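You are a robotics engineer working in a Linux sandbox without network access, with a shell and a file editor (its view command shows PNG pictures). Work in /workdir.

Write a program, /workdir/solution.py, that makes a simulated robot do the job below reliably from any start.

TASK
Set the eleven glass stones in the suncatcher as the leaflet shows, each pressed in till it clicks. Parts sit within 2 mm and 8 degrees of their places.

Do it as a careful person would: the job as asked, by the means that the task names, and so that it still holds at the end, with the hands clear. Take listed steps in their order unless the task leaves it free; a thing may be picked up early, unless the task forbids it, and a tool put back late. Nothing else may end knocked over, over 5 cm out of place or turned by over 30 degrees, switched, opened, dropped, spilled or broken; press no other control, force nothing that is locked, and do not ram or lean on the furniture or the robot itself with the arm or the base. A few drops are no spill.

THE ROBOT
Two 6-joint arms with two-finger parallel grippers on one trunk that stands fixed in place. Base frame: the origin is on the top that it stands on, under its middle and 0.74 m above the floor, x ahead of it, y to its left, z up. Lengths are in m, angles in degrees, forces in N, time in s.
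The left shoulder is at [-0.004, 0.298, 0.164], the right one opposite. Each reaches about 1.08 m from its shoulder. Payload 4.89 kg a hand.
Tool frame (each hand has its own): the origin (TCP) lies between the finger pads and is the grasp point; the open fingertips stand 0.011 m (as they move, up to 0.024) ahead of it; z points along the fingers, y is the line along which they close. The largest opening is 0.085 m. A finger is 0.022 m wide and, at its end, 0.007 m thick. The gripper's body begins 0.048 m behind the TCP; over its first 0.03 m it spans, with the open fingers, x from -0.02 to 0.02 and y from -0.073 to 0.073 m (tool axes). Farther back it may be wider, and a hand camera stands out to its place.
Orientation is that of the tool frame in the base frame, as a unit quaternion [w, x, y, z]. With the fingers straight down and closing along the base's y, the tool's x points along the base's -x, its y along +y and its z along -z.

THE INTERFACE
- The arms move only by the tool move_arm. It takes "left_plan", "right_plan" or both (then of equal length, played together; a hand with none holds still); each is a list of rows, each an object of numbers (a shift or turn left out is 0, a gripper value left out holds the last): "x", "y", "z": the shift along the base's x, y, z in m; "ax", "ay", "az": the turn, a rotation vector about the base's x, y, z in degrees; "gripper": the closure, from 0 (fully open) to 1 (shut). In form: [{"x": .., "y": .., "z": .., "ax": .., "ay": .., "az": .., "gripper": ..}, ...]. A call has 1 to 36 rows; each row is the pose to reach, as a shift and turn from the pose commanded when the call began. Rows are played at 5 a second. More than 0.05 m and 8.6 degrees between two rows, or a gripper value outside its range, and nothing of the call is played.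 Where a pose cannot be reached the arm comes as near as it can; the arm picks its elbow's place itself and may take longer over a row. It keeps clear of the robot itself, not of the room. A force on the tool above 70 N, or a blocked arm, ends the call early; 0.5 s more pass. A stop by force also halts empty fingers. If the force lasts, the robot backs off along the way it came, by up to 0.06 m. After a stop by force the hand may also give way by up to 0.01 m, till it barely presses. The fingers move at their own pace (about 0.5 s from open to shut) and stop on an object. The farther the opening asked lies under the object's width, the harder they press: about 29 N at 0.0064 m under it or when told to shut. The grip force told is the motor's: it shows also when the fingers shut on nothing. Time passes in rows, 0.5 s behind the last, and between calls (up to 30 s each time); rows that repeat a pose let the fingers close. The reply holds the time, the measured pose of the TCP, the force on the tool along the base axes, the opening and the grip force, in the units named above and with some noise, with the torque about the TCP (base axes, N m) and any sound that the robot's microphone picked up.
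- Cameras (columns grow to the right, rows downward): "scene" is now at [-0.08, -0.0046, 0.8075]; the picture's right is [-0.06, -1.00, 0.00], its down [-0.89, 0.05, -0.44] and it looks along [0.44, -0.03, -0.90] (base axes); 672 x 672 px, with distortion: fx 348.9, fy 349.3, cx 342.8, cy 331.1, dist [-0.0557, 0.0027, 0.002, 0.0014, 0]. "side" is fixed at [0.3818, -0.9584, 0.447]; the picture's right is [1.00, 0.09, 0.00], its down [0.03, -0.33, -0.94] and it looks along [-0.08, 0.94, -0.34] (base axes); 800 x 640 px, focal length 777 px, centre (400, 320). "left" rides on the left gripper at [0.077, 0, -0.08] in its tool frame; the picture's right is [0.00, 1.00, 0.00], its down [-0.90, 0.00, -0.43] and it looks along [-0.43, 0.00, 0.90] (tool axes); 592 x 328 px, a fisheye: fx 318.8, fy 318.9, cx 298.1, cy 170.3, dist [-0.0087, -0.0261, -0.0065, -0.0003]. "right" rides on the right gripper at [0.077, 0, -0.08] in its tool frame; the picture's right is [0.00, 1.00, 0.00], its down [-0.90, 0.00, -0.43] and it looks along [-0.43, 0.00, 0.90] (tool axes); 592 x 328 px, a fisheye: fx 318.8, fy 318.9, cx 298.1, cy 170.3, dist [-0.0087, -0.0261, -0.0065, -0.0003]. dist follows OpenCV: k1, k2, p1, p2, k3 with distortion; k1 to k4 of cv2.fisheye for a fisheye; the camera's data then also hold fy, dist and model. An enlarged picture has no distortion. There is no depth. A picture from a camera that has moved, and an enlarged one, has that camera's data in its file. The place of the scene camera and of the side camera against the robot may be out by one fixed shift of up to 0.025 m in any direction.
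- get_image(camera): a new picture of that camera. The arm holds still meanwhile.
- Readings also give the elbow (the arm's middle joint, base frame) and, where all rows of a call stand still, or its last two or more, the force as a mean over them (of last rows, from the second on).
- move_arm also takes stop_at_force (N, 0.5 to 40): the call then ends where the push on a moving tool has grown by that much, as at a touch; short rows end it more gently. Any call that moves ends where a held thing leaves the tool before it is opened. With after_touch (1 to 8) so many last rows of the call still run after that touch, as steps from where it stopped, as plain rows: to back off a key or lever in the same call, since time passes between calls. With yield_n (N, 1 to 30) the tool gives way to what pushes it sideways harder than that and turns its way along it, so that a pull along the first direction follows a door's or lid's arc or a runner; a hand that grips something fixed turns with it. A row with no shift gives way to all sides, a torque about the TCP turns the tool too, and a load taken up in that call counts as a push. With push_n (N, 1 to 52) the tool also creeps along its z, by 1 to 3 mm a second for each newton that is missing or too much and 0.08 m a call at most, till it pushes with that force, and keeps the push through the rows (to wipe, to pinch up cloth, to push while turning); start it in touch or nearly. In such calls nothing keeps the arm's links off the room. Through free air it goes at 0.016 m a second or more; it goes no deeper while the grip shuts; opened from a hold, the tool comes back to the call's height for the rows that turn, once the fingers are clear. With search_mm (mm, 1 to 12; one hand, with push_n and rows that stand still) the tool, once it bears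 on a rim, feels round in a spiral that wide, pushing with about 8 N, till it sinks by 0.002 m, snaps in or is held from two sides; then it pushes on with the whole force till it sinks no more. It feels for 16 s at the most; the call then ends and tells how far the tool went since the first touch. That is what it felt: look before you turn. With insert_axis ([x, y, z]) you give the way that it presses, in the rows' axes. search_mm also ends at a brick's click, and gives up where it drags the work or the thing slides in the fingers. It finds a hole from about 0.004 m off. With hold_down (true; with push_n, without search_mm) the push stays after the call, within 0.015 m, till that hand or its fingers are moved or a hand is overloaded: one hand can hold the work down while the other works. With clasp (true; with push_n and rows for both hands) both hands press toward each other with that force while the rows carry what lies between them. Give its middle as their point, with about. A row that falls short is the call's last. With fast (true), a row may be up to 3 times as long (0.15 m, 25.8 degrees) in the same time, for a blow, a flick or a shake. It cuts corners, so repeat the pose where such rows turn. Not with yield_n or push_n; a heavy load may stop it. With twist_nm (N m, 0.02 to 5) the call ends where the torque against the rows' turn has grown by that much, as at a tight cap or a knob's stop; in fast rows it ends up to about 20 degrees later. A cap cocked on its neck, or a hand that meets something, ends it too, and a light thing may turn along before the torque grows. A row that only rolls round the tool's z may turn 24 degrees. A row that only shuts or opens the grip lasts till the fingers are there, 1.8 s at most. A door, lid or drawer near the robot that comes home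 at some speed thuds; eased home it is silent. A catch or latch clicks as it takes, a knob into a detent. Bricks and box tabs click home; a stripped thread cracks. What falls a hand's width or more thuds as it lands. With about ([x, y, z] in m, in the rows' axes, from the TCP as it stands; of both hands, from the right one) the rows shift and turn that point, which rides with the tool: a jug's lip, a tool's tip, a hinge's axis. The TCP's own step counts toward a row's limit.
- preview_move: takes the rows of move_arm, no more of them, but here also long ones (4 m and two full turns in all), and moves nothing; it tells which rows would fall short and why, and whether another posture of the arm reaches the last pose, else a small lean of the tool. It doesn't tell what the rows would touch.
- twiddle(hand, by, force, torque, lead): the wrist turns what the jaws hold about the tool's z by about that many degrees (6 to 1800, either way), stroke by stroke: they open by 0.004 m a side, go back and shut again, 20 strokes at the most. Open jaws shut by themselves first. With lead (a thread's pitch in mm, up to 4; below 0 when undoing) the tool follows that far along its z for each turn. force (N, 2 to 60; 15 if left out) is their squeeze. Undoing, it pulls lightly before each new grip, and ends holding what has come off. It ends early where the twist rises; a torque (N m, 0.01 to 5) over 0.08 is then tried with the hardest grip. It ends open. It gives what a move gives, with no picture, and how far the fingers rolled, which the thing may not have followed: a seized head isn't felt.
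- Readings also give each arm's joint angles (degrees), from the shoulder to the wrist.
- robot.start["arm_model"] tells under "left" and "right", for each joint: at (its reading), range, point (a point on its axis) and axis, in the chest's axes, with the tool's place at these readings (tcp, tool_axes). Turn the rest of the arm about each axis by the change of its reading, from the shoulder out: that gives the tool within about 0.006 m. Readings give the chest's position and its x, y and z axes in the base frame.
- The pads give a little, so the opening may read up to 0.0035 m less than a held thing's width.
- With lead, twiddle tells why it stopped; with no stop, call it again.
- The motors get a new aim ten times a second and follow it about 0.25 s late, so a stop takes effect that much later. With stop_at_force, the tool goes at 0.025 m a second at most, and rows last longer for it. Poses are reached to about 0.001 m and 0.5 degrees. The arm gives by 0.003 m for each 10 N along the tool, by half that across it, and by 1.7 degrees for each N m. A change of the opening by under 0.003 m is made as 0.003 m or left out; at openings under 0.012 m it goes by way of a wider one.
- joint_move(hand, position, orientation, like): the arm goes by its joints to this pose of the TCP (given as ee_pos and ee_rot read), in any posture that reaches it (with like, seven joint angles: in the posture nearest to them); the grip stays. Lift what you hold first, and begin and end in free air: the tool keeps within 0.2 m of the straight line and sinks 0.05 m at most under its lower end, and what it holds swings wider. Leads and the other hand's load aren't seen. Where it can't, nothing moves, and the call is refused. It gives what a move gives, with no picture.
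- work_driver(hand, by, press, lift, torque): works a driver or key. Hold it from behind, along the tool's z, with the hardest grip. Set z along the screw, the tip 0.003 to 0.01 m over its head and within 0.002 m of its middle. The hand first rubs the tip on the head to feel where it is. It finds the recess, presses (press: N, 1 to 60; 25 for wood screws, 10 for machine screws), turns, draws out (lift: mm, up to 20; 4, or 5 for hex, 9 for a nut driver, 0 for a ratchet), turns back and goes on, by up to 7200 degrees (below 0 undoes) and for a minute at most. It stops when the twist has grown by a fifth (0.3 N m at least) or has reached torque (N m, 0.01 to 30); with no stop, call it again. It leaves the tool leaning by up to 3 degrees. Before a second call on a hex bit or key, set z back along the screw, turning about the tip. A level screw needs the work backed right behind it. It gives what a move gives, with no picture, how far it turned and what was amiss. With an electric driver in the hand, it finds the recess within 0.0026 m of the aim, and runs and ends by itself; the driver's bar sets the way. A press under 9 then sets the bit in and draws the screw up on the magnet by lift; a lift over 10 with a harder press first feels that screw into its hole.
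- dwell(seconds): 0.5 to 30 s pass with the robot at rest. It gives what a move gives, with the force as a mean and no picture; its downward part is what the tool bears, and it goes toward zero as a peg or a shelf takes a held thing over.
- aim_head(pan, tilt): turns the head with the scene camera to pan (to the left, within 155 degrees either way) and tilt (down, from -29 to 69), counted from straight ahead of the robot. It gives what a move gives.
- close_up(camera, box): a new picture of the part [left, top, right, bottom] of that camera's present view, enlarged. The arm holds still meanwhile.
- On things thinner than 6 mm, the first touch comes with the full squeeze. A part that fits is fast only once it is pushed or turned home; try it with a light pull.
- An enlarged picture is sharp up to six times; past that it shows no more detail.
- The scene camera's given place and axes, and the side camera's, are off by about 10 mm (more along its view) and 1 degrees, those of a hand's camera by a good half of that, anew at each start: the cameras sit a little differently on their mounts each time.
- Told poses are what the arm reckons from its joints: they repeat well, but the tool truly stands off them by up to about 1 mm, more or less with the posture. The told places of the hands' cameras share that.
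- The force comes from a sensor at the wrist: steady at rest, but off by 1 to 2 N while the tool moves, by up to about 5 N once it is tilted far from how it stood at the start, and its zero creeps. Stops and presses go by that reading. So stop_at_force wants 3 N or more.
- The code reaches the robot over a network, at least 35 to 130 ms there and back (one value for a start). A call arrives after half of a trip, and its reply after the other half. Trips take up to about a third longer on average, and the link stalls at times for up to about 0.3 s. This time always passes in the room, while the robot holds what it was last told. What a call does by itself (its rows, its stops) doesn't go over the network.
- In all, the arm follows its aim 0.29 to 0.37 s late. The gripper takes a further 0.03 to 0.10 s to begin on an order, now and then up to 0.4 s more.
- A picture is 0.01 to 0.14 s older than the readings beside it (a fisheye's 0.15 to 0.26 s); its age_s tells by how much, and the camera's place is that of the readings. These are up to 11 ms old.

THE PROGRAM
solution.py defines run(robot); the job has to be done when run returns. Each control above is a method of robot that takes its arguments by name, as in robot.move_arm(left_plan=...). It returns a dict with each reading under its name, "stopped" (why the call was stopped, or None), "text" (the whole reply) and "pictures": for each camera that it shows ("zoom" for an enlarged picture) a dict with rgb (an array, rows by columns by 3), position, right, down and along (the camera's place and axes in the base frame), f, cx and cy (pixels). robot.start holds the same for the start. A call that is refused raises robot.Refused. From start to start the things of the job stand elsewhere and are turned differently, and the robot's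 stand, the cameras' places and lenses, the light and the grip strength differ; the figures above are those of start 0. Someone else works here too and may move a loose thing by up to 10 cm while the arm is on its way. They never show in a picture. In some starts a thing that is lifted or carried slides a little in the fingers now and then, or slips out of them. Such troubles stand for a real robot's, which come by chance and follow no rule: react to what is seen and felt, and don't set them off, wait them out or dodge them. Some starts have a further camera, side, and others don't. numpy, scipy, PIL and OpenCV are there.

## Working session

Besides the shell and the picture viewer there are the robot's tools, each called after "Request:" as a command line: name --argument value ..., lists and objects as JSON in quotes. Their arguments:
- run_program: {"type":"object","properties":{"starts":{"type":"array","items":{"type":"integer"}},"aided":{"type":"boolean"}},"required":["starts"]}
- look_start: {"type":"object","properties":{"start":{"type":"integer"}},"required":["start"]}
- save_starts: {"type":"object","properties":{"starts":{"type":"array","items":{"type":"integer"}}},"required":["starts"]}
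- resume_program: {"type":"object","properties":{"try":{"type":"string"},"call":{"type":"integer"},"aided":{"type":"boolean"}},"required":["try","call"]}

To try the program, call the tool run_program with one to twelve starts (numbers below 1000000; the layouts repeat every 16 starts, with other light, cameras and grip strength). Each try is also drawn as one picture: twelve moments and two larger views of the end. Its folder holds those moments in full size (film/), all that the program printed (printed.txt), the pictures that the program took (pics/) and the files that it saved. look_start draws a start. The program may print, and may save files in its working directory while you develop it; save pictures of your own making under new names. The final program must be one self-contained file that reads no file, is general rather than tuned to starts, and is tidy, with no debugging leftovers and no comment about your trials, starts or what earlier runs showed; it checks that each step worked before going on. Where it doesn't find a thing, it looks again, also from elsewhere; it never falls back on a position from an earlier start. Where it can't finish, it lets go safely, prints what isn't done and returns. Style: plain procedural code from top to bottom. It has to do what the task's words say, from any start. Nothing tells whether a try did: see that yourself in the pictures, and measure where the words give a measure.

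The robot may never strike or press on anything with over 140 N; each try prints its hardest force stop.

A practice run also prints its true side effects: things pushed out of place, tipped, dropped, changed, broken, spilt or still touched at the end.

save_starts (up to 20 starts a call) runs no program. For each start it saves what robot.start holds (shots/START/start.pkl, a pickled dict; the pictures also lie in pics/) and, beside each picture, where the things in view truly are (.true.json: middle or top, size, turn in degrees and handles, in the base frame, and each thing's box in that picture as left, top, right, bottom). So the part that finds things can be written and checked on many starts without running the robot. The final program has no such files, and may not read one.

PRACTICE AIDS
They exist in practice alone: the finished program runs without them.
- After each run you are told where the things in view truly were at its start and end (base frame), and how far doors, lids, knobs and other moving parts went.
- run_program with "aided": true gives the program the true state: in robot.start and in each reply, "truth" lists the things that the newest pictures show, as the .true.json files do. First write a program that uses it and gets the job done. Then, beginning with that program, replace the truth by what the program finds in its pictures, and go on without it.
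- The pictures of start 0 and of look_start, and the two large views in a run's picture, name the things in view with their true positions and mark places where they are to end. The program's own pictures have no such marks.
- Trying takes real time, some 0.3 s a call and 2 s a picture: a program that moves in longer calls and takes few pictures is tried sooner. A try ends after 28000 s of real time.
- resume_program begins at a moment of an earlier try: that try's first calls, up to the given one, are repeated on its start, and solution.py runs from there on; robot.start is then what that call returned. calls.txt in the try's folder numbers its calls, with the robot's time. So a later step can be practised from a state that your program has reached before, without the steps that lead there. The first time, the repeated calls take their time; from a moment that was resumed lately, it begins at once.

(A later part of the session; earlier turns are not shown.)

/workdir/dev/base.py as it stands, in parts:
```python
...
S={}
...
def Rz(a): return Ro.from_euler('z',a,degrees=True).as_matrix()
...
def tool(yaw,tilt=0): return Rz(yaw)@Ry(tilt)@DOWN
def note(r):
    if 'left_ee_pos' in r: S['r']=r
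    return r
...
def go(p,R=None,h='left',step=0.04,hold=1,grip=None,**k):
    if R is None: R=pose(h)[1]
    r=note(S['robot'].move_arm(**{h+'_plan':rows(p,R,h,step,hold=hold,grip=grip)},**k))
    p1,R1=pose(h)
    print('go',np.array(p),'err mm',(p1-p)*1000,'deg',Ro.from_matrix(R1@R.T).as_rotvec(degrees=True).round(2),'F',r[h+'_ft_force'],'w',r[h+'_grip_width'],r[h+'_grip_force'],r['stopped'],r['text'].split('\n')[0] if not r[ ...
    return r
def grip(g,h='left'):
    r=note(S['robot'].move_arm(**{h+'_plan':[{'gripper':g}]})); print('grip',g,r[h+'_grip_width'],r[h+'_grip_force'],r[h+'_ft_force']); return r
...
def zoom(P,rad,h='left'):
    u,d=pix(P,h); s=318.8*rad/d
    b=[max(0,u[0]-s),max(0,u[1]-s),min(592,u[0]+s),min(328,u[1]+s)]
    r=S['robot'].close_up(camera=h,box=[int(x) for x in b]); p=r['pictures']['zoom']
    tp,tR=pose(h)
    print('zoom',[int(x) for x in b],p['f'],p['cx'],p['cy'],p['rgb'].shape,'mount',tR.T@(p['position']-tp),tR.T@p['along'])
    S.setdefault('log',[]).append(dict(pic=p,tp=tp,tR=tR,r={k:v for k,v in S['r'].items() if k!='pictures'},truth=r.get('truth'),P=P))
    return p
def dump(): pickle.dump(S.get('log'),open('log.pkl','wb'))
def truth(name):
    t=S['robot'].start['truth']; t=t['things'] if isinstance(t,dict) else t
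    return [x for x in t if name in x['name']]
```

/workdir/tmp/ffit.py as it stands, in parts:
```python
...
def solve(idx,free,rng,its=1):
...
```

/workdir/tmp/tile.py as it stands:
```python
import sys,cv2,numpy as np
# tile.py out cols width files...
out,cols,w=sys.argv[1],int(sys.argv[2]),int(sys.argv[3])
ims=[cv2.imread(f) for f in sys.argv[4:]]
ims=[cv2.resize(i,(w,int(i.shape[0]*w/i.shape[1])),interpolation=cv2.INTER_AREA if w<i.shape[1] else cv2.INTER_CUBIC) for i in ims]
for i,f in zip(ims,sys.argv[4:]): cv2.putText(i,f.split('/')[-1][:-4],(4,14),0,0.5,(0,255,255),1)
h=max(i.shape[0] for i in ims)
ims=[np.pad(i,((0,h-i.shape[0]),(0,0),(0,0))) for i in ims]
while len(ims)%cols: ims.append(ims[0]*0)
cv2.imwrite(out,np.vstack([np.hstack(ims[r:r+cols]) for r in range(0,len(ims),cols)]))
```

View /workdir/tmp/a.png

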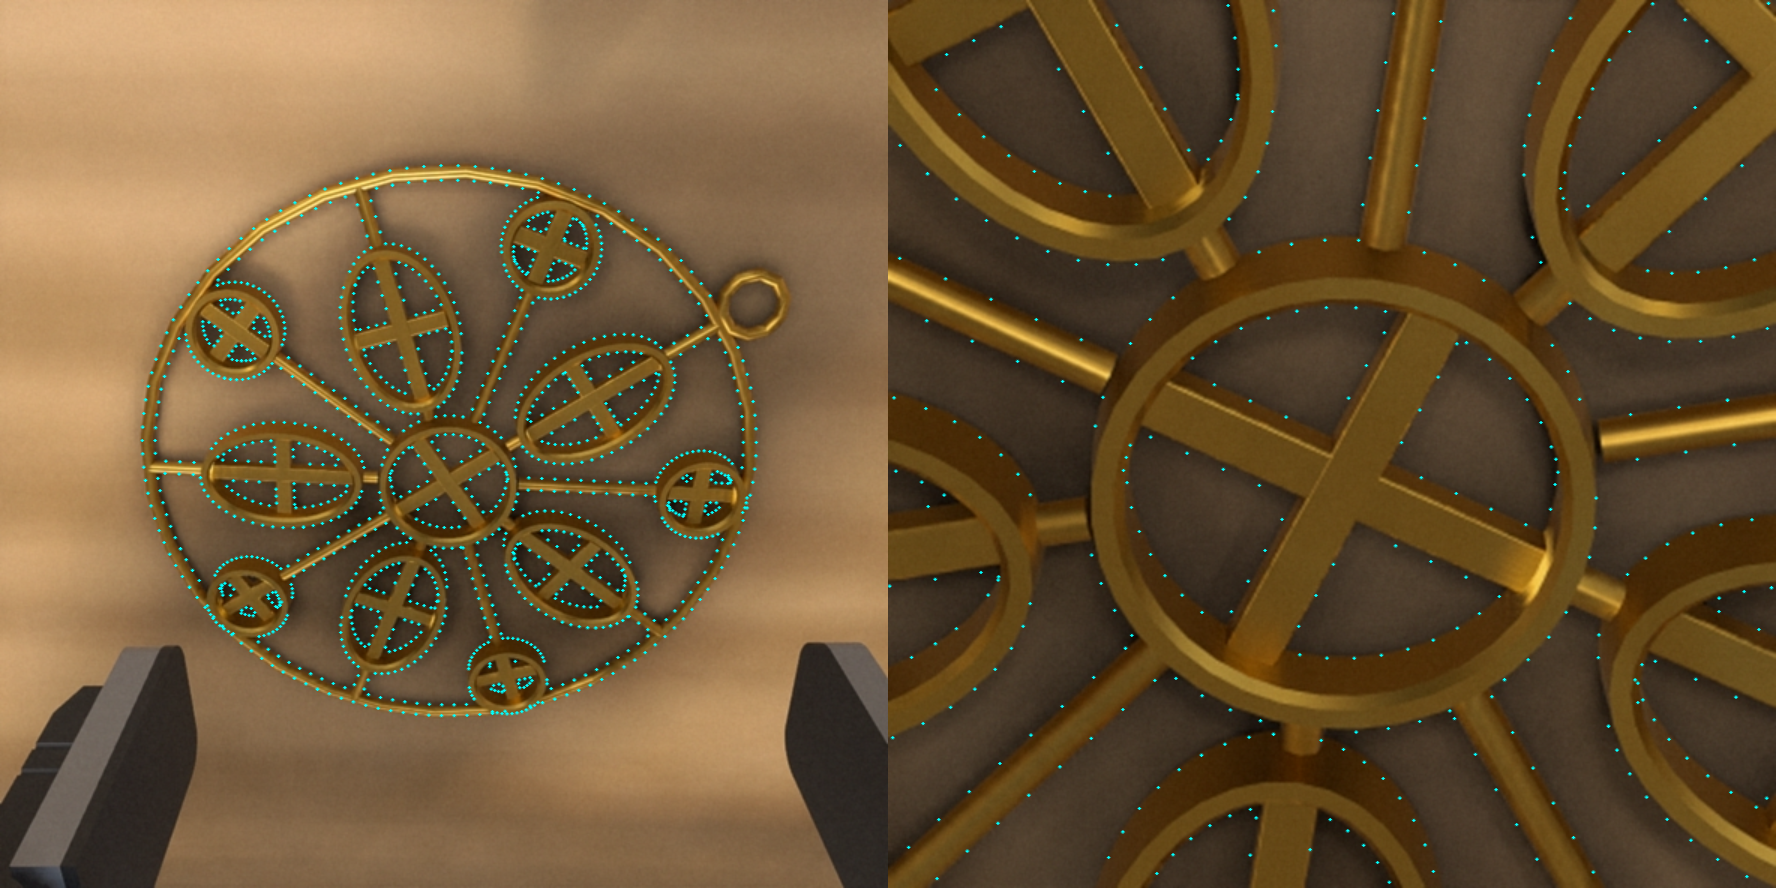

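```bash
cd /workdir; cat > tmp/ffit2.py <<'E'
import sys; sys.path.insert(0,'tmp')
import ffit; from ffit import *
X=ffit.X; X[:]=pickle.load(open('tmp/X.pkl','rb'))
pose=[0,1,2,3,4,5,6,7,8,9]
for off in (0,-.5):
    ffit.OFF=off
    solve(range(18),pose+[10]+list(range(11,len(X))),.8,2); print(X[11:])
X[10]=0
solve(range(1,18,2),pose+list(range(11,len(X))),.8,2);print(dict(zip(names,X[11:].round(2).tolist())))
X0=X.copy()
for i in range(18):
    X[:]=X0; import io,contextlib
    with contextlib.redirect_stdout(io.StringIO()): solve([i],[6,7,9],.8,2)
    print(i,X[6:10]-X0[6:10])
E
python3 tmp/ffit2.py
cat > dev/e2.py <<'E'
def view(P,yaw,z,tilt=0):
    R=tool(yaw,tilt); a=R@np.array([-0.4307,0,0.9025]); c=R@np.array([0.077,0,-0.08])
    cp=P-a*((z+c[2]-P[2])/-a[2]); p=cp-c; p[2]=z
    go(p,R,hold=2)
def run(robot):
    S['robot']=robot; note(robot.start)
    for h in ['left','right']:
        p,R=pose(h); go([p[0],p[1],0.36],h=h)
    go([0.3,-0.62,0.36],tool(-30),h='right')
    go([0.05,-0.8,0.36],tool(-80),h='right')
    go([-0.15,-0.75,0.36],tool(-120),h='right')
    go([0.3,-0.1,0.36],tool(0))
    T=truth('stone')
    for i in (0,3,6,7):
        P=np.array(T[i]['centre'])
        for yaw,z,tilt in [(0,0.05,0),(-70,0.05,0),(-70,0.10,25),(-70,0.06,-25)]:
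            view(P,yaw,z,tilt); zoom(P+tool(yaw)@[-.006,.004,0],0.035)
        go(pose()[0]+[0,0,0.04],tool(-40))
    dump()
E
cat dev/base.py dev/e2.py > solution.py
```

```text
0.8 [  8.94   -4.325  -6.867   0.097  -0.747   0.881 315.43  123.513   0.324 122.183  -0.241] med [0.13, 0.12, 0.16, 0.12, 0.19, 0.2, 0.18, 0.15, 0.16, 0.09, 0.16, 0.12, 0.13, 0.17, 0.15, 0.19, 0.2, 0.1]
[17.888 15.435 43.002 20.794 13.781 18.342 11.429 66.059 11.262  8.789  6.488  6.237  2.076  3.422  1.598 78.237  1.567]
0.8 [  9.03   -4.5    -6.697   0.084  -0.736   0.704 315.429 123.564   0.33  122.365   0.268] med [0.13, 0.13, 0.15, 0.19, 0.18, 0.24, 0.19, 0.18, 0.15, 0.15, 0.17, 0.15, 0.13, 0.17, 0.15, 0.21, 0.19, 0.13]
[17.774 15.351 42.789 20.669 13.701 18.241 11.374 65.707 11.19   8.745  6.492  6.196  2.06   3.447  1.59  77.818  1.559]
0.8 [  8.524  -4.196  -6.405   0.001   0.229  -0.157 315.417 123.566   0.037 122.436   0.   ] med [nan, nan, nan, nan, nan, nan, nan, nan, nan]
{'Rco': 17.87, 'Rci': 15.4, 'do': 42.95, 'ao': 20.81, 'bo': 13.81, 'ai': 18.31, 'bi': 11.39, 'ds': 66.53, 'Rso': 11.65, 'Rsi': 9.39, 'H': 6.24, 'Hi': 5.88, 'w': 1.94, 't': 3.2, 'rs': 1.54, 'RR': 268.22, 'rr': 329.84}
0 [0. 0. 0. 0.]
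1 [0. 0. 0. 0.]
2 [0. 0. 0. 0.]
3 [0. 0. 0. 0.]
4 [0. 0. 0. 0.]
5 [0. 0. 0. 0.]
6 [0. 0. 0. 0.]
7 [0. 0. 0. 0.]
8 [0. 0. 0. 0.]
9 [0. 0. 0. 0.]
10 [0. 0. 0. 0.]
11 [0. 0. 0. 0.]
12 [0. 0. 0. 0.]
13 [0. 0. 0. 0.]
14 [0. 0. 0. 0.]
15 [0. 0. 0. 0.]
16 [0. 0. 0. 0.]
17 [0. 0. 0. 0.]
numpy/_core/fromnumeric.py:3860: RuntimeWarning: Mean of empty slice.
  return _methods._mean(a, axis=axis, dtype=dtype,
numpy/_core/_methods.py:144: RuntimeWarning: invalid value encountered in scalar divide
  ret = ret.dtype.type(ret / rcount)
```

Request:
run_program --starts '[0]' --aided true

```text
start 0: the program ran to its end; ended at 60 s after 42 calls; force stops 0; side effects: none; picture: runs/004_start0/film.png
truly, at the start (base frame, m): suncatcher frame middle [0.311, 0.131, 0.003], turned 33.0 degrees; large round stone middle [0.42, -0.109, 0.014], turned -78.0 degrees; oval stone middle [0.453, -0.303, 0.008], turned -64.0 degrees; oval stone middle [0.263, -0.313, 0.016], turned -162.0 degrees; oval stone middle [0.311, -0.144, 0.016], turned 54.0 degrees; oval stone middle [0.226, -0.086, 0.016], turned -154.0 degrees; oval stone middle [0.353, -0.28, 0.016], turned -140.0 degrees; small round stone middle [0.339, -0.206, 0.016], turned -32.0 degrees; small round stone middle [0.459, -0.209, 0.008], turned 89.0 degrees; small round stone middle [0.365, -0.141, 0.016], turned -168.0 degrees; small round stone middle [0.255, -0.255, 0.016], turned -99.0 degrees; small round stone middle [0.438, -0.177, 0.008], turned 82.0 degrees; leaflet middle [0.578, 0.035, 0.133], turned -92.0 degrees; teal t-shirt middle [0.38, -0.437, 0.032], its own corners (two of the hem, then the upper outer ends) [[0.385, -0.516, 0.001], [0.376, -0.444, 0.001], [0.478, -0.387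, 0.001], [0.303, -0.492, 0.001]], the middle of its top edge [0.402, -0.353, 0.005], 20% lying open; window handle middle [0.729, -0.243, 0.587], turned to 0.0 degrees (shut 0.0, open 90.0)
truly, at the end (base frame, m): suncatcher frame middle [0.311, 0.131, 0.003], turned 33.0 degrees; large round stone middle [0.42, -0.109, 0.014], turned -78.0 degrees; oval stone middle [0.453, -0.303, 0.008], turned -64.0 degrees; oval stone middle [0.263, -0.313, 0.016], turned -162.0 degrees; oval stone middle [0.311, -0.144, 0.016], turned 54.0 degrees; oval stone middle [0.226, -0.086, 0.016], turned -154.0 degrees; oval stone middle [0.353, -0.28, 0.016], turned -140.0 degrees; small round stone middle [0.339, -0.206, 0.016], turned -32.0 degrees; small round stone middle [0.459, -0.209, 0.008], turned 89.0 degrees; small round stone middle [0.365, -0.141, 0.016], turned -168.0 degrees; small round stone middle [0.255, -0.255, 0.016], turned -99.0 degrees; small round stone middle [0.438, -0.177, 0.008], turned 82.0 degrees; white bead board middle [0.319, -0.19, 0.004], turned -90.0 degrees; teal t-shirt middle [0.38, -0.437, 0.032], its own corners (two of the hem, then the upper outer ends) [[0.385, -0.516, 0.001], [0.376, -0.444, 0.001], [0.478, -0.387, 0.001], [0.303, -0.492, 0.001]], the middle of its top edge [0.402, -0.353, 0.005], 20% lying open; leaflet middle [0.583, 0.034, 0.133], turned -91.0 degrees
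truly, parts that move: window handle turns from 0 (shut) to 90 (open) degrees: 0 at the start, 0 to 0 on the way, 0 at the end
06  ] err mm [0.2196 0.2945 0.5   ] deg [ 0.16  0.21 -0.01] F [-0.2, 0.6, -0.1] w 0.0852 0.1 None  []
zoom [225, 97, 388, 260] 1098.7 263.9 264.4 (592, 592, 3) mount [ 0.076  -0.0002 -0.0794] [-0.4312  0.0005  0.9022]
go [ 0.3118 -0.1453  0.1005] err mm [ 0.  -0.1 -0.2] deg [ 0.14 -0.29 -0.13] F [-0.3, 0.5, 0.2] w 0.0852 0.2 None  []
go [ 0.3616 -0.206   0.05  ] err mm [ 0.1042 -0.3    -0.4   ] deg [-0.34  0.11 -0.23] F [0.1, 0.4, 0.8] w 0.0852 0.1 None  []
zoom [222, 97, 395, 270] 1024.0 258.3 248.2 (592, 592, 3) mount [ 0.0771 -0.0006 -0.0797] [-0.4302 -0.0001  0.9027]
go [ 0.3467 -0.2272  0.05  ] err mm [-0.2282  0.3331 -0.1   ] deg [0.  0.  0.2] F [0.3, 0.5, -0.5] w 0.0852 0.1 None  []
zoom [221, 98, 394, 271] 1023.2 261.8 244.8 (592, 592, 3) mount [ 0.0759 -0.0003 -0.0798] [-0.4307  0.0013  0.9025]
go [ 0.3507 -0.2382  0.1   ] err mm [-0.0269 -0.1805  0.7   ] deg [-0.04 -0.02  0.01] F [-0.7, 0.3, -1.0] w 0.0852 0.1 None  []
zoom [246, 121, 363, 238] 1568.1 262.5 248.1 (592, 592, 3) mount [ 0.0761 -0.0006 -0.0801] [-0.4304  0.0002  0.9027]
go [ 0.3396 -0.2076  0.06  ] err mm [-0.0804 -0.1055 -0.8   ] deg [ 0.13 -0.04  0.03] F [-0.2, 0.5, 0.3] w 0.0852 0.0 None  []
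zoom [225, 98, 389, 262] 1089.7 262.2 259.1 (592, 592, 3) mount [ 0.076  -0.0005 -0.0796] [-0.4306  0.002   0.9025]
go [ 0.3395 -0.2077  0.0992] err mm [0.  0.1 0.2] deg [ 0.07 -0.15 -0.13] F [0.6, -0.4, 0.1] w 0.0852 0.0 None  []
go [ 0.4778 -0.209   0.05  ] err mm [ 0.122  0.3   -0.3  ] deg [ 0.   -0.11 -0.11] F [-0.1, 0.0, 0.1] w 0.0852 0.1 None  []
zoom [225, 101, 387, 263] 1103.3 265.5 251.2 (592, 592, 3) mount [ 0.0768 -0.0012 -0.0797] [-0.431   0.0006  0.9025]
go [ 0.4654 -0.2266  0.05  ] err mm [ 0.2776 -0.6545  0.2   ] deg [0.07 0.09 0.2 ] F [0.6, 0.8, 0.1] w 0.0852 0.1 None  []
zoom [226, 100, 388, 262] 1104.2 261.8 254.9 (592, 592, 3) mount [ 0.0757 -0.0002 -0.0798] [-0.43   -0.0002  0.9029]
go [ 0.4707 -0.2412  0.1   ] err mm [-0.3025 -0.0477 -0.2   ] deg [-0.13  0.04  0.03] F [1.0, 0.4, -0.7] w 0.0852 0.1 None  []
zoom [248, 123, 361, 236] 1627.8 261.6 246.7 (592, 592, 3) mount [ 0.076  -0.0003 -0.0805] [-0.4292 -0.0005  0.9033]
go [ 0.4563 -0.2015  0.06  ] err mm [0.2403 0.0712 0.9   ] deg [0.09 0.15 0.16] F [-0.1, 0.8, 0.1] w 0.0852 0.1 None  []
zoom [231, 102, 380, 251] 1213.4 265.2 270.3 (592, 592, 3) mount [ 0.0761 -0.0001 -0.0795] [-0.4302  0.0007  0.9027]
go [ 0.4565 -0.2014  0.1009] err mm [-0.5 -0.2 -0.8] deg [ 0.03 -0.25 -0.39] F [0.4, -0.4, -0.3] w 0.0852 0.0 None  []
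```

```bash
cd /workdir; R=runs/004_start0; grep ^go $R/printed.txt | sed -n 7,12p | cut -c1-150; python3 tmp/tile.py tmp/a.png 4 480 $R/pics/*zoom.png; python3 - <<'E'
import pickle
L=pickle.load(open('/workdir/runs/004_start0/log.pkl','rb'))
print(L[0]['truth'][:3])
E
```

```text
go [ 0.4416 -0.109   0.05  ] err mm [-0.1413 -0.2     0.4   ] deg [0. 0. 0.] F [0.0, 0.3, 0.3] w 0.0852 0.1 None  []
go [ 0.4274 -0.1293  0.05  ] err mm [ 0.3982 -0.1638 -0.2   ] deg [0.16 0.03 0.11] F [0.6, 0.3, -0.7] w 0.0852 0.0 None  []
go [ 0.4317 -0.1412  0.1   ] err mm [0.1792 0.1027 0.4   ] deg [-0.45 -0.03  0.11] F [-0.4, -0.4, 0.0] w 0.0852 0.1 None  []
go [ 0.4198 -0.1083  0.06  ] err mm [-0.2502  0.1137 -0.6   ] deg [0.19 0.05 0.02] F [-0.2, -0.2, -0.3] w 0.0852 0.1 None  []
go [ 0.4195 -0.1082  0.0994] err mm [-0.5  0.1  0.6] deg [ 0.22 -0.08 -0.39] F [0.3, 0.6, 0.0] w 0.0852 0.1 None  []
go [ 0.3336 -0.144   0.05  ] err mm [-0.0958 -0.2    -0.6   ] deg [ 0.   -0.11  0.  ] F [0.5, 0.2, 0.3] w 0.0852 0.0 None  []
[{'name': 'suncatcher frame', 'centre': [0.311, 0.131, 0.003], 'size': [0.162, 0.178, 0.008], 'yaw': 33.0, 'tilt': 0, 'foot_top_z': [-0.001, 0.007]}, {'name': 'large round stone', 'centre': [0.42, -0.109, 0.014], 'size': [0.03, 0.03, 0.016], 'yaw': -78.0, 'tilt': 30, 'foot_top_z': [-0.002, 0.029]}, {'name': 'oval stone', 'centre': [0.453, -0.303, 0.008], 'size': [0.036, 0.022, 0.016], 'yaw': -64.0, 'tilt': 0, 'foot_top_z': [0.0, 0.016]}]
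```

View /workdir/tmp/a.png

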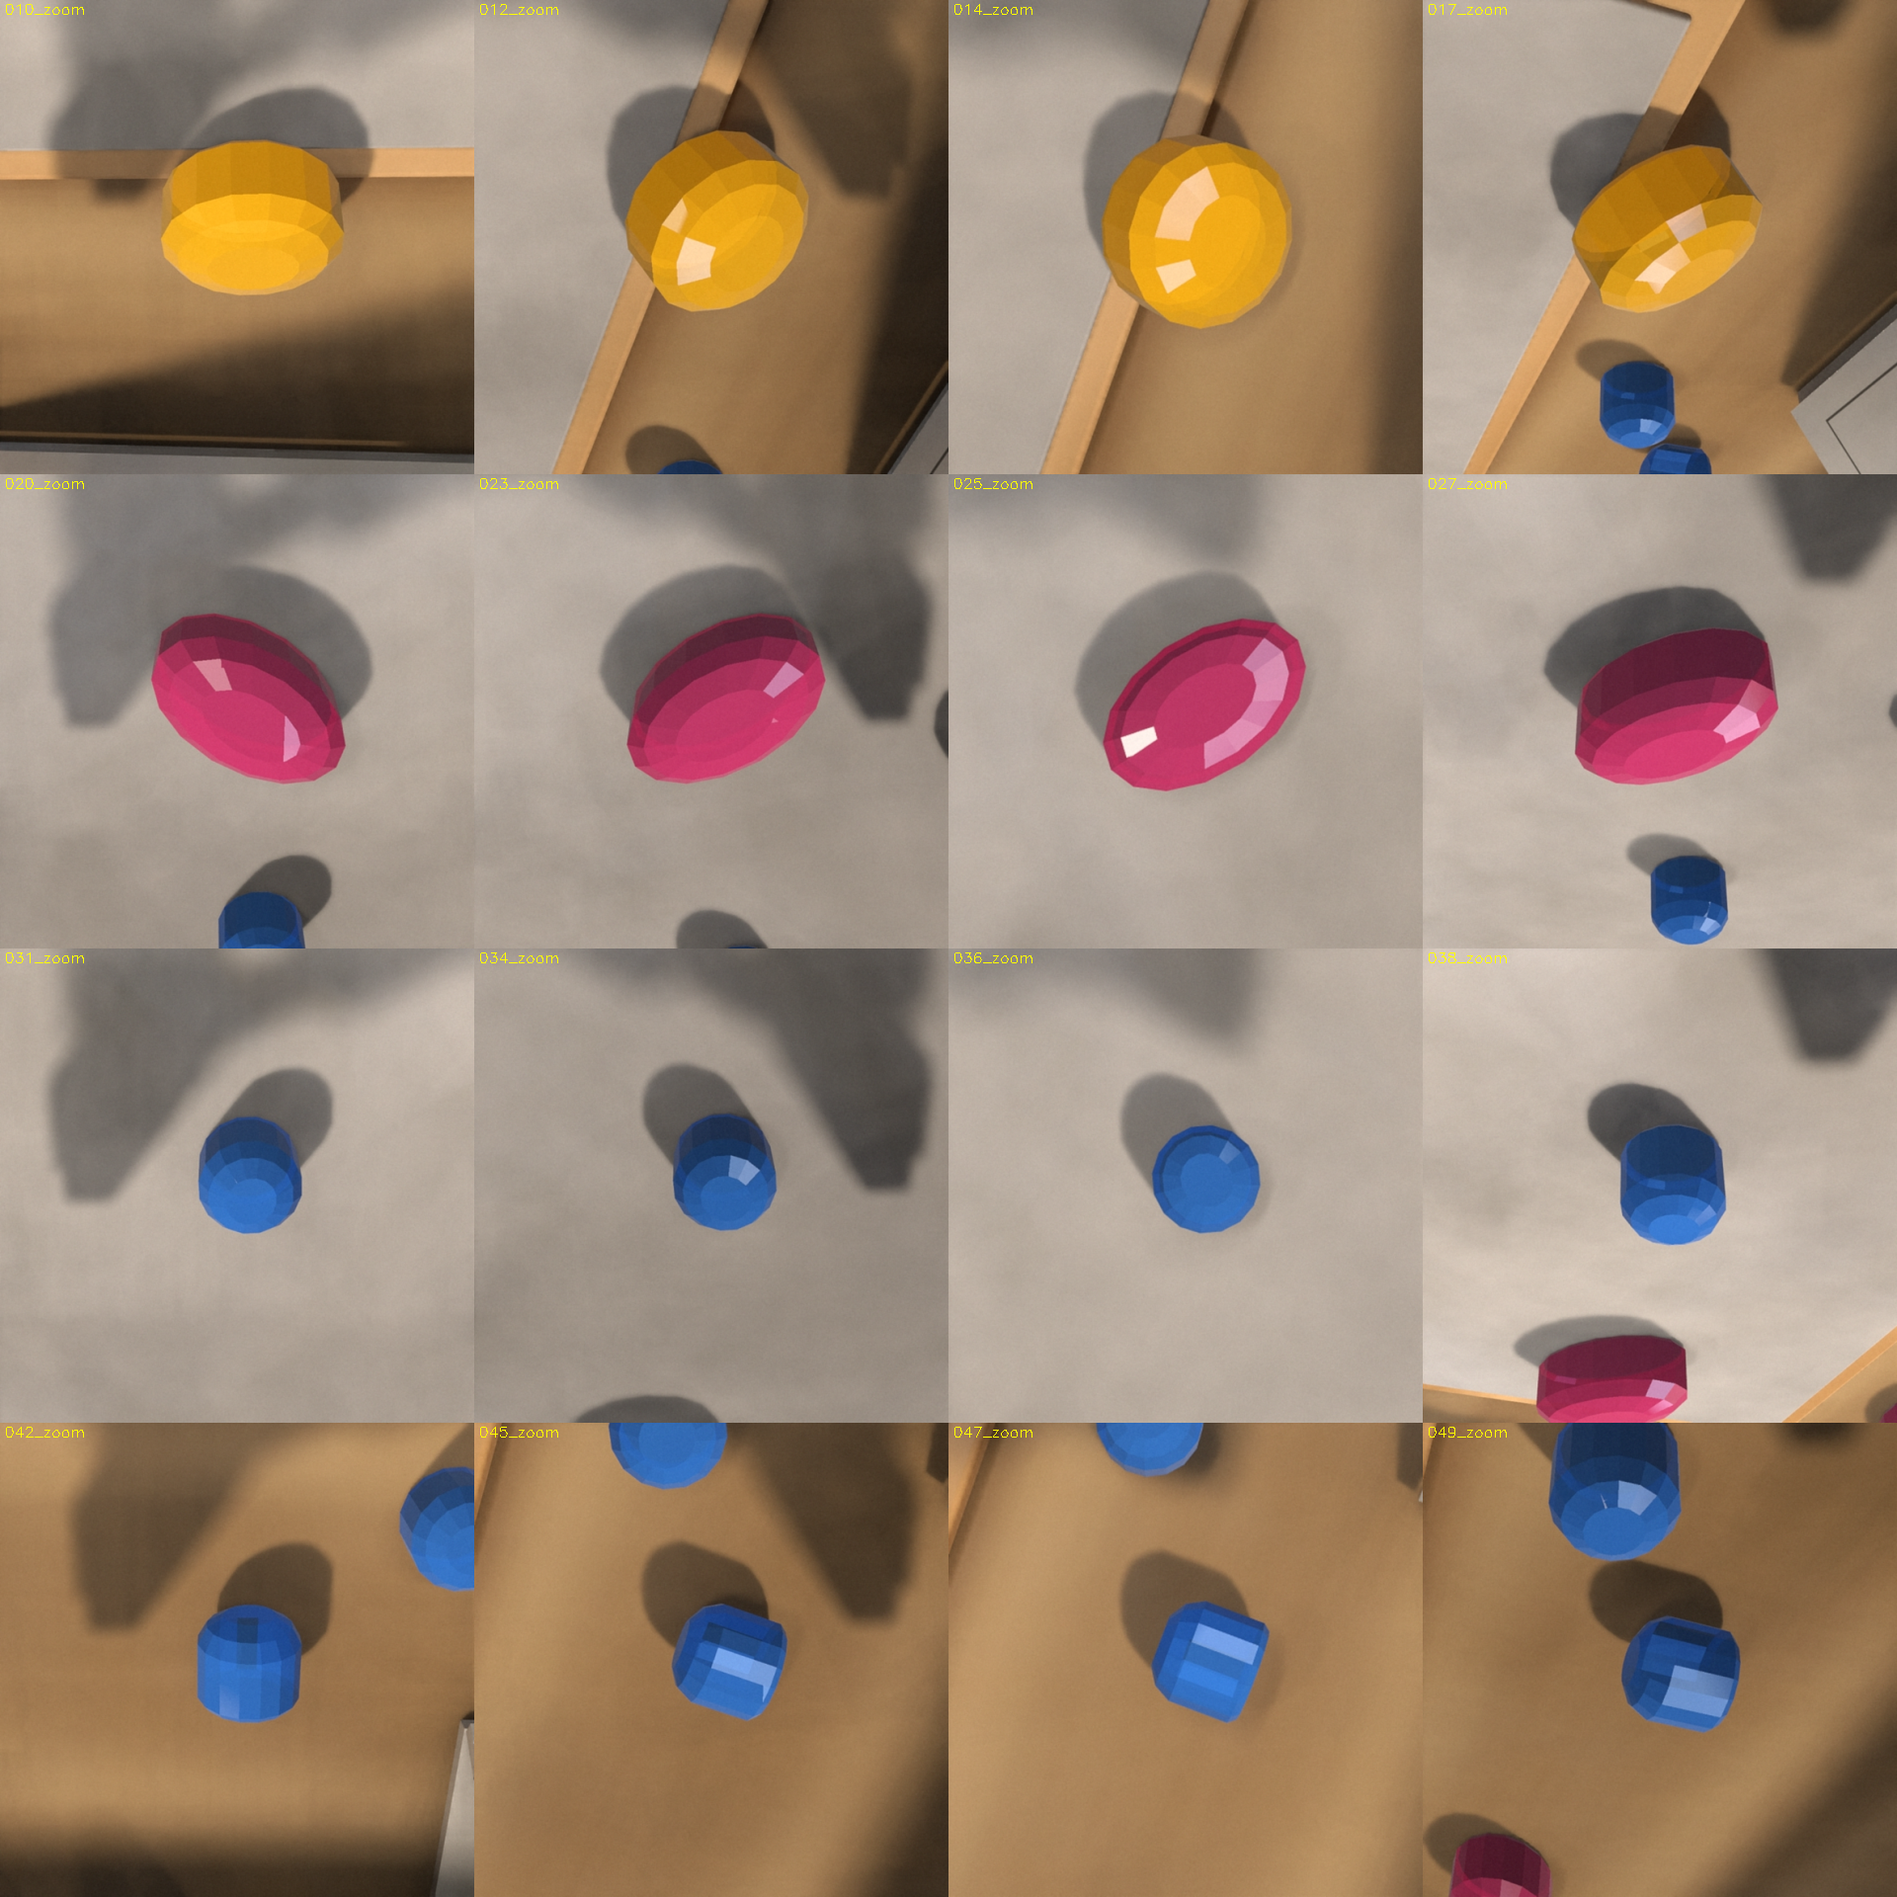

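```bash
cd /workdir; cat > tmp/sfit.py <<'E'
import pickle,numpy as np,cv2,sys
from scipy.spatial.transform import Rotation as Ro
from scipy.optimize import least_squares
np.set_printoptions(precision=3,suppress=True,linewidth=200)
L=pickle.load(open('runs/004_start0/log.pkl','rb'))
MR=np.array([[0,-0.9025,-0.4307],[1,0,0],[0,-0.4307,0.9025]])
x=np.array([8.94,-4.325,-6.867,0.097,-0.747,0.881])
def cam(p):
    R=np.c_[p['right'],p['down'],p['along']]; u,_,vt=np.linalg.svd(R); R=u@vt
    return p['position']+R@MR.T@x[:3]/1000,R@Ro.from_rotvec(np.radians(x[3:6])).as_matrix()
def proj(p,P):
    C,R=cam(p); d=(P-C)@R; return d[:,:2]/d[:,2:]*p['f']+[p['cx'],p['cy']]
def feat(rgb,k):
    l=np.log(cv2.GaussianBlur(rgb.astype(np.float32),(0,0),0.7)+6); u=l[...,0]-l[...,1]; v=l[...,1]-l[...,2]
    return [v-1.3*u-.45,u-v-.6,-u-v-.3][k]
th=np.linspace(0,2*np.pi,96,endpoint=False); D=np.c_[np.cos(th),np.sin(th)]
a16=np.arange(16)*np.pi/8; ring=np.c_[np.cos(a16),np.sin(a16)]
def verts(g):
    a,b,c,zc,z1,s2,z2,s3,z3=g
    return np.vstack([np.c_[ring*s,np.full(16,z)] for s,z in [([a-c,b-c],0),([a,b],zc),([a,b],z1),([a*s2,b*s2],z2),([a*s3,b*s3],z3)]])/1000-[0,0,.008]
out=[]
for j,(k,ab,P,R0) in enumerate([(0,(15,15),[.42,-.109,.014],Ro.from_euler('y',30,degrees=True)),(1,(18,11),[.311,-.144,.016],Ro.from_euler('z',54,degrees=True)),(2,(8.5,8.5),[.339,-.206,.016],Ro.identity()),(2,(8.5,8.5),[.459,-.209,.008],Ro.from_euler('y',-90,degrees=True))]):
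    ps=[l['pic'] for l in L[4*j:4*j+4]]; H=[]
    for p in ps:
        m=(feat(p['rgb'],k)>0).astype(np.uint8); n,lab=cv2.connectedComponents(m); u=proj(p,np.array([P]))[0].astype(int)
        ids=lab[u[1]-20:u[1]+20,u[0]-20:u[0]+20]; i=np.bincount(ids[ids>0]).argmax(); pts=np.argwhere(lab==i)[:,::-1]; H.append((pts@D.T).max(0)+.3)
    g0=np.array([*ab,.6,.6,10,.85,14,.5,16]); best=None
    def res(y):
        V=(Ro.from_rotvec(y[3:6])*R0).apply(verts(y[6:15]))+y[:3]/1000
        return np.concatenate([((proj(p,V)@D.T).max(0)-h+D@y[15+2*i:17+2*i])/p['f']*np.linalg.norm(p['position']-P)*1000 for i,(p,h) in enumerate(zip(ps,H))]+[y[15:]*.1])
    for s in range(0,24,4):
        w=(R0*Ro.from_euler('z',s if k!=1 else 0,degrees=True)*R0.inv()).as_rotvec()
        r=least_squares(res,np.r_[np.array(P)*1000,w,g0,np.zeros(8)],loss='soft_l1',f_scale=.1)
        if best is None or r.cost<best.cost: best=r
    y=best.x; print(k,y[:3],(Ro.from_rotvec(y[3:6])*R0).as_matrix()[:,2],y[6:15],'shift px',y[15:].round(1),np.std(best.fun))
E
python3 tmp/sfit.py
```

```text
0 [ 419.776 -109.517   13.748] [0.489 0.003 0.872] [14.645 14.837  1.555  1.198 10.797  0.923 12.162  0.482 15.389] shift px [ 0.7 -1.4  0.3  1.8 -1.3 -0.9  0.2 -0.2] 0.20254141253031255
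1 [ 311.122 -144.659   16.596] [-0.001 -0.003  1.   ] [17.929 11.005  0.416  0.419 10.115  0.845 12.588  0.527 14.701] shift px [ 2.3 -1.7  2.3 -1.1 -1.6  0.   0.5  1.7] 0.06916027849488789
2 [ 339.114 -206.617   16.51 ] [ 0.009 -0.01   1.   ] [ 8.496  8.464  0.514  0.512 10.287  0.811 13.231  0.377 15.678] shift px [ 3.1 -2.5  1.6  0.5 -1.  -0.5  0.2  0.9] 0.05355180761481768
2 [ 459.209 -210.375    8.109] [-1.     0.026  0.005] [ 8.445  8.418  1.116  1.248 10.913  0.83  13.637  0.508 15.4  ] shift px [ 1.6 -1.1  1.   1.1 -2.8 -0.6  2.6 -0.1] 0.05493249974895465
```

```bash
cd /workdir; cat > dev/e3.py <<'E'
def rel(dz,**k):
    r=note(S['robot'].move_arm(left_plan=[{'z':dz}]*3,**k)); print('rel',dz,r['left_ee_pos'],r['left_ft_force'],r['left_grip_width'],r['stopped'],[l for l in r['text'].split('\n') if ':' not in l or 'sound' in l or 'hear' in l or 'click' in l]); return r
def run(robot):
    S['robot']=robot; note(robot.start)
    for h in ['left','right']:
        p,R=pose(h); go([p[0],p[1],0.36],h=h)
    go([0.3,-0.62,0.36],tool(-30),h='right')
    go([0.05,-0.8,0.36],tool(-80),h='right')
    go([-0.15,-0.75,0.36],tool(-120),h='right')
    go([0.3,-0.0,0.36],tool(0))
    go([0.2,0.02,0.04],tool(-30))
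    for w in (0,17,30,45,60):
        go([0.2,0.02,0.03],grip=1-w/85,hold=3)
        r=go([0.2,0.02,0.005],step=0.002,stop_at_force=4)
        print(w,r['left_ee_pos'],r['left_ft_force'],r['stopped'])
    print(r['text'])
    go([0.2,0.02,0.08]); b=np.array([0,-.0011,0])
    Fc=np.array([.31543,.12355,0]); 
    for P,yaw,w,ang,d,dx in [([.3111,-.1447,.0085],54,22,122.3-144,.043,0),([.3391,-.2066,.0085],-30,17,122.3-180,.066,0.0012)]:
        P=np.array(P)-b
        go(P+[0,0,.07],tool(yaw),grip=1-(w+16)/85)
        go(P+[0,0,.0225+.0055],hold=2); zoom(pose()[0]-[0,0,.02],.035)
        grip(1); zoom(pose()[0]-[0,0,.02],.035)
        go(P+[0,0,.07]); zoom(pose()[0]-[0,0,.02],.035)
        T=Fc+Rz(ang)@[d+dx,0,0]-b
        go(T+[0,0,.07],tool(ang)); go(T+[0,0,.028+.012],hold=2); go(T+[0,0,.028+.012],hold=2);zoom(pose()[0]-[0,0,.025],.04)
        robot.close_up(camera='side',box=[360,290,490,400])
        for i in range(16):
            r=rel(-.001)
            if r['left_ft_force'][2]>32: break
        zoom(pose()[0]-[0,0,.025],.04);robot.close_up(camera='side',box=[360,290,490,400])
        rel(.004); grip(1-(w+8)/85); go(T+[0,0,.07]); zoom(T,.04);robot.close_up(camera='side',box=[360,290,490,400])
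    dump()
E
cat dev/base.py dev/e3.py > solution.py
```

```text
(no output)
```

Request:
run_program --starts '[0]' --aided true

```text
start 0: the program ran to its end; ended at 109 s after 88 calls; force stops 0; side effects: none; picture: runs/005_start0/film.png
truly, at the start (base frame, m): suncatcher frame middle [0.311, 0.131, 0.003], turned 33.0 degrees; large round stone middle [0.42, -0.109, 0.014], turned -78.0 degrees; oval stone middle [0.453, -0.303, 0.008], turned -64.0 degrees; oval stone middle [0.263, -0.313, 0.016], turned -162.0 degrees; oval stone middle [0.311, -0.144, 0.016], turned 54.0 degrees; oval stone middle [0.226, -0.086, 0.016], turned -154.0 degrees; oval stone middle [0.353, -0.28, 0.016], turned -140.0 degrees; small round stone middle [0.339, -0.206, 0.016], turned -32.0 degrees; small round stone middle [0.459, -0.209, 0.008], turned 89.0 degrees; small round stone middle [0.365, -0.141, 0.016], turned -168.0 degrees; small round stone middle [0.255, -0.255, 0.016], turned -99.0 degrees; small round stone middle [0.438, -0.177, 0.008], turned 82.0 degrees; leaflet middle [0.578, 0.035, 0.133], turned -92.0 degrees; teal t-shirt middle [0.38, -0.437, 0.032], its own corners (two of the hem, then the upper outer ends) [[0.385, -0.516, 0.001], [0.376, -0.444, 0.001], [0.478, -0.387, 0.001], [0.303, -0.492, 0.001]], the middle of its top edge [0.402, -0.353, 0.005], 20% lying open; window handle middle [0.729, -0.243, 0.587], turned to 0.0 degrees (shut 0.0, open 90.0)
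truly, at the end (base frame, m): suncatcher frame middle [0.311, 0.131, 0.003], turned 32.0 degrees; large round stone middle [0.42, -0.109, 0.014], turned -78.0 degrees; oval stone middle [0.453, -0.303, 0.008], turned -64.0 degrees; oval stone middle [0.263, -0.313, 0.016], turned -162.0 degrees; oval stone middle [0.274, -0.216, 0.016], turned 52.0 degrees; oval stone middle [0.226, -0.086, 0.016], turned -154.0 degrees; oval stone middle [0.353, -0.28, 0.016], turned -140.0 degrees; small round stone middle [0.351, 0.068, 0.011], turned -60.0 degrees; small round stone middle [0.459, -0.209, 0.008], turned 89.0 degrees; small round stone middle [0.365, -0.141, 0.016], turned -168.0 degrees; small round stone middle [0.255, -0.255, 0.016], turned -99.0 degrees; small round stone middle [0.438, -0.177, 0.008], turned 82.0 degrees; leaflet middle [0.578, 0.035, 0.133], turned -92.0 degrees; white bead board middle [0.319, -0.19, 0.004], turned -90.0 degrees
truly, parts that move: window handle turns from 0 (shut) to 90 (open) degrees: 0 at the start, 0 to 0 on the way, 0 at the end
2, 592, 3) mount [ 0.0766 -0.0008 -0.0799] [-0.4303  0.0002  0.9027]
grip 1 0.0168 28.9 [-0.4, 0.1, 0.6]
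zoom [209, 149, 386, 325] 946.5 297.9 69.6 (592, 592, 3) mount [ 0.0767 -0.0008 -0.0799] [-0.4303  0.0002  0.9027]
go [ 0.3391 -0.2055  0.0785] err mm [-0.3  0.   0.4] deg [0. 0. 0.] F [-0.1, -0.3, 0.3] w 0.0168 28.5 None  []
zoom [209, 149, 386, 325] 946.5 297.9 69.6 (592, 592, 3) mount [ 0.0765 -0.001  -0.0798] [-0.43    0.0004  0.9028]
go [0.3513 0.0678 0.07  ] err mm [-0.1385 -0.0484  0.3   ] deg [-0.09  0.31 -0.1 ] F [-0.2, -0.3, -0.6] w 0.0168 29.4 None  []
go [0.3513 0.0678 0.04  ] err mm [ 0.0615 -0.0484  0.    ] deg [ 0.03 -0.41  0.  ] F [-0.1, 0.2, -0.1] w 0.0168 29.0 None  []
go [0.3513 0.0678 0.04  ] err mm [-0.0385  0.0516  0.    ] deg [0. 0. 0.] F [0.5, 0.1, -0.2] w 0.0168 29.2 None  []
zoom [200, 132, 395, 327] 850.5 297.7 110.9 (592, 592, 3) mount [ 0.0759 -0.0005 -0.0799] [-0.4295  0.0005  0.9031]
rel -0.001 [0.3514, 0.0679, 0.0389] [0.0, 0.3, 0.3] 0.0168 None []
rel -0.001 [0.3512, 0.0681, 0.0378] [0.1, 0.2, 0.3] 0.0168 None []
rel -0.001 [0.3513, 0.0679, 0.0367] [0.0, 0.9, 0.2] 0.0168 None []
rel -0.001 [0.3515, 0.068, 0.036] [-0.2, 0.3, 0.2] 0.0168 None []
rel -0.001 [0.3515, 0.0678, 0.0347] [-0.2, 0.5, 0.5] 0.0168 None []
rel -0.001 [0.3515, 0.0678, 0.0335] [-0.3, 0.0, -0.3] 0.0168 None []
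rel -0.001 [0.3514, 0.0677, 0.0325] [-0.5, 0.2, 0.2] 0.0168 None []
rel -0.001 [0.3515, 0.0676, 0.0324] [-0.4, 0.1, 3.2] 0.0168 None []
rel -0.001 [0.3515, 0.0675, 0.0323] [-1.0, 0.8, 6.2] 0.0168 None []
rel -0.001 [0.3515, 0.0675, 0.0323] [-1.3, 0.3, 6.5] 0.0168 None []
rel -0.001 [0.3515, 0.0674, 0.0323] [-2.4, 1.3, 9.3] 0.0168 None []
rel -0.001 [0.3515, 0.0673, 0.0322] [-2.9, 2.1, 12.0] 0.0168 None []
rel -0.001 [0.3515, 0.0672, 0.0322] [-3.6, 2.1, 14.6] 0.0168 None []
rel -0.001 [0.3513, 0.0672, 0.0312] [-4.1, 3.3, 15.0] 0.0168 None ['heard: snap']
rel -0.001 [0.3513, 0.0672, 0.0312] [-3.9, 3.1, 17.3] 0.0168 None []
rel -0.001 [0.3513, 0.0672, 0.0312] [-4.7, 3.6, 20.2] 0.0168 None []
zoom [200, 132, 396, 328] 845.1 296.2 110.3 (592, 592, 3) mount [ 0.0766 -0.0006 -0.0799] [-0.4308  0.0016  0.9025]
rel 0.004 [0.3513, 0.0672, 0.0312] [-2.8, 2.0, 11.8] 0.0168 None []
grip 0.7058823529411764 0.0257 0.0 [0.0, 0.0, 0.4]
go [0.3513 0.0678 0.07  ] err mm [-0.1385  0.7516 -3.4   ] deg [0. 0. 0.] F [0.2, 0.4, -0.7] w 0.0257 0.1 None  []
zoom [220, 106, 374, 260] 1167.5 300.2 245.2 (592, 592, 3) mount [ 0.076  -0.0003 -0.08  ] [-0.4296  0.0006  0.903 ]
```

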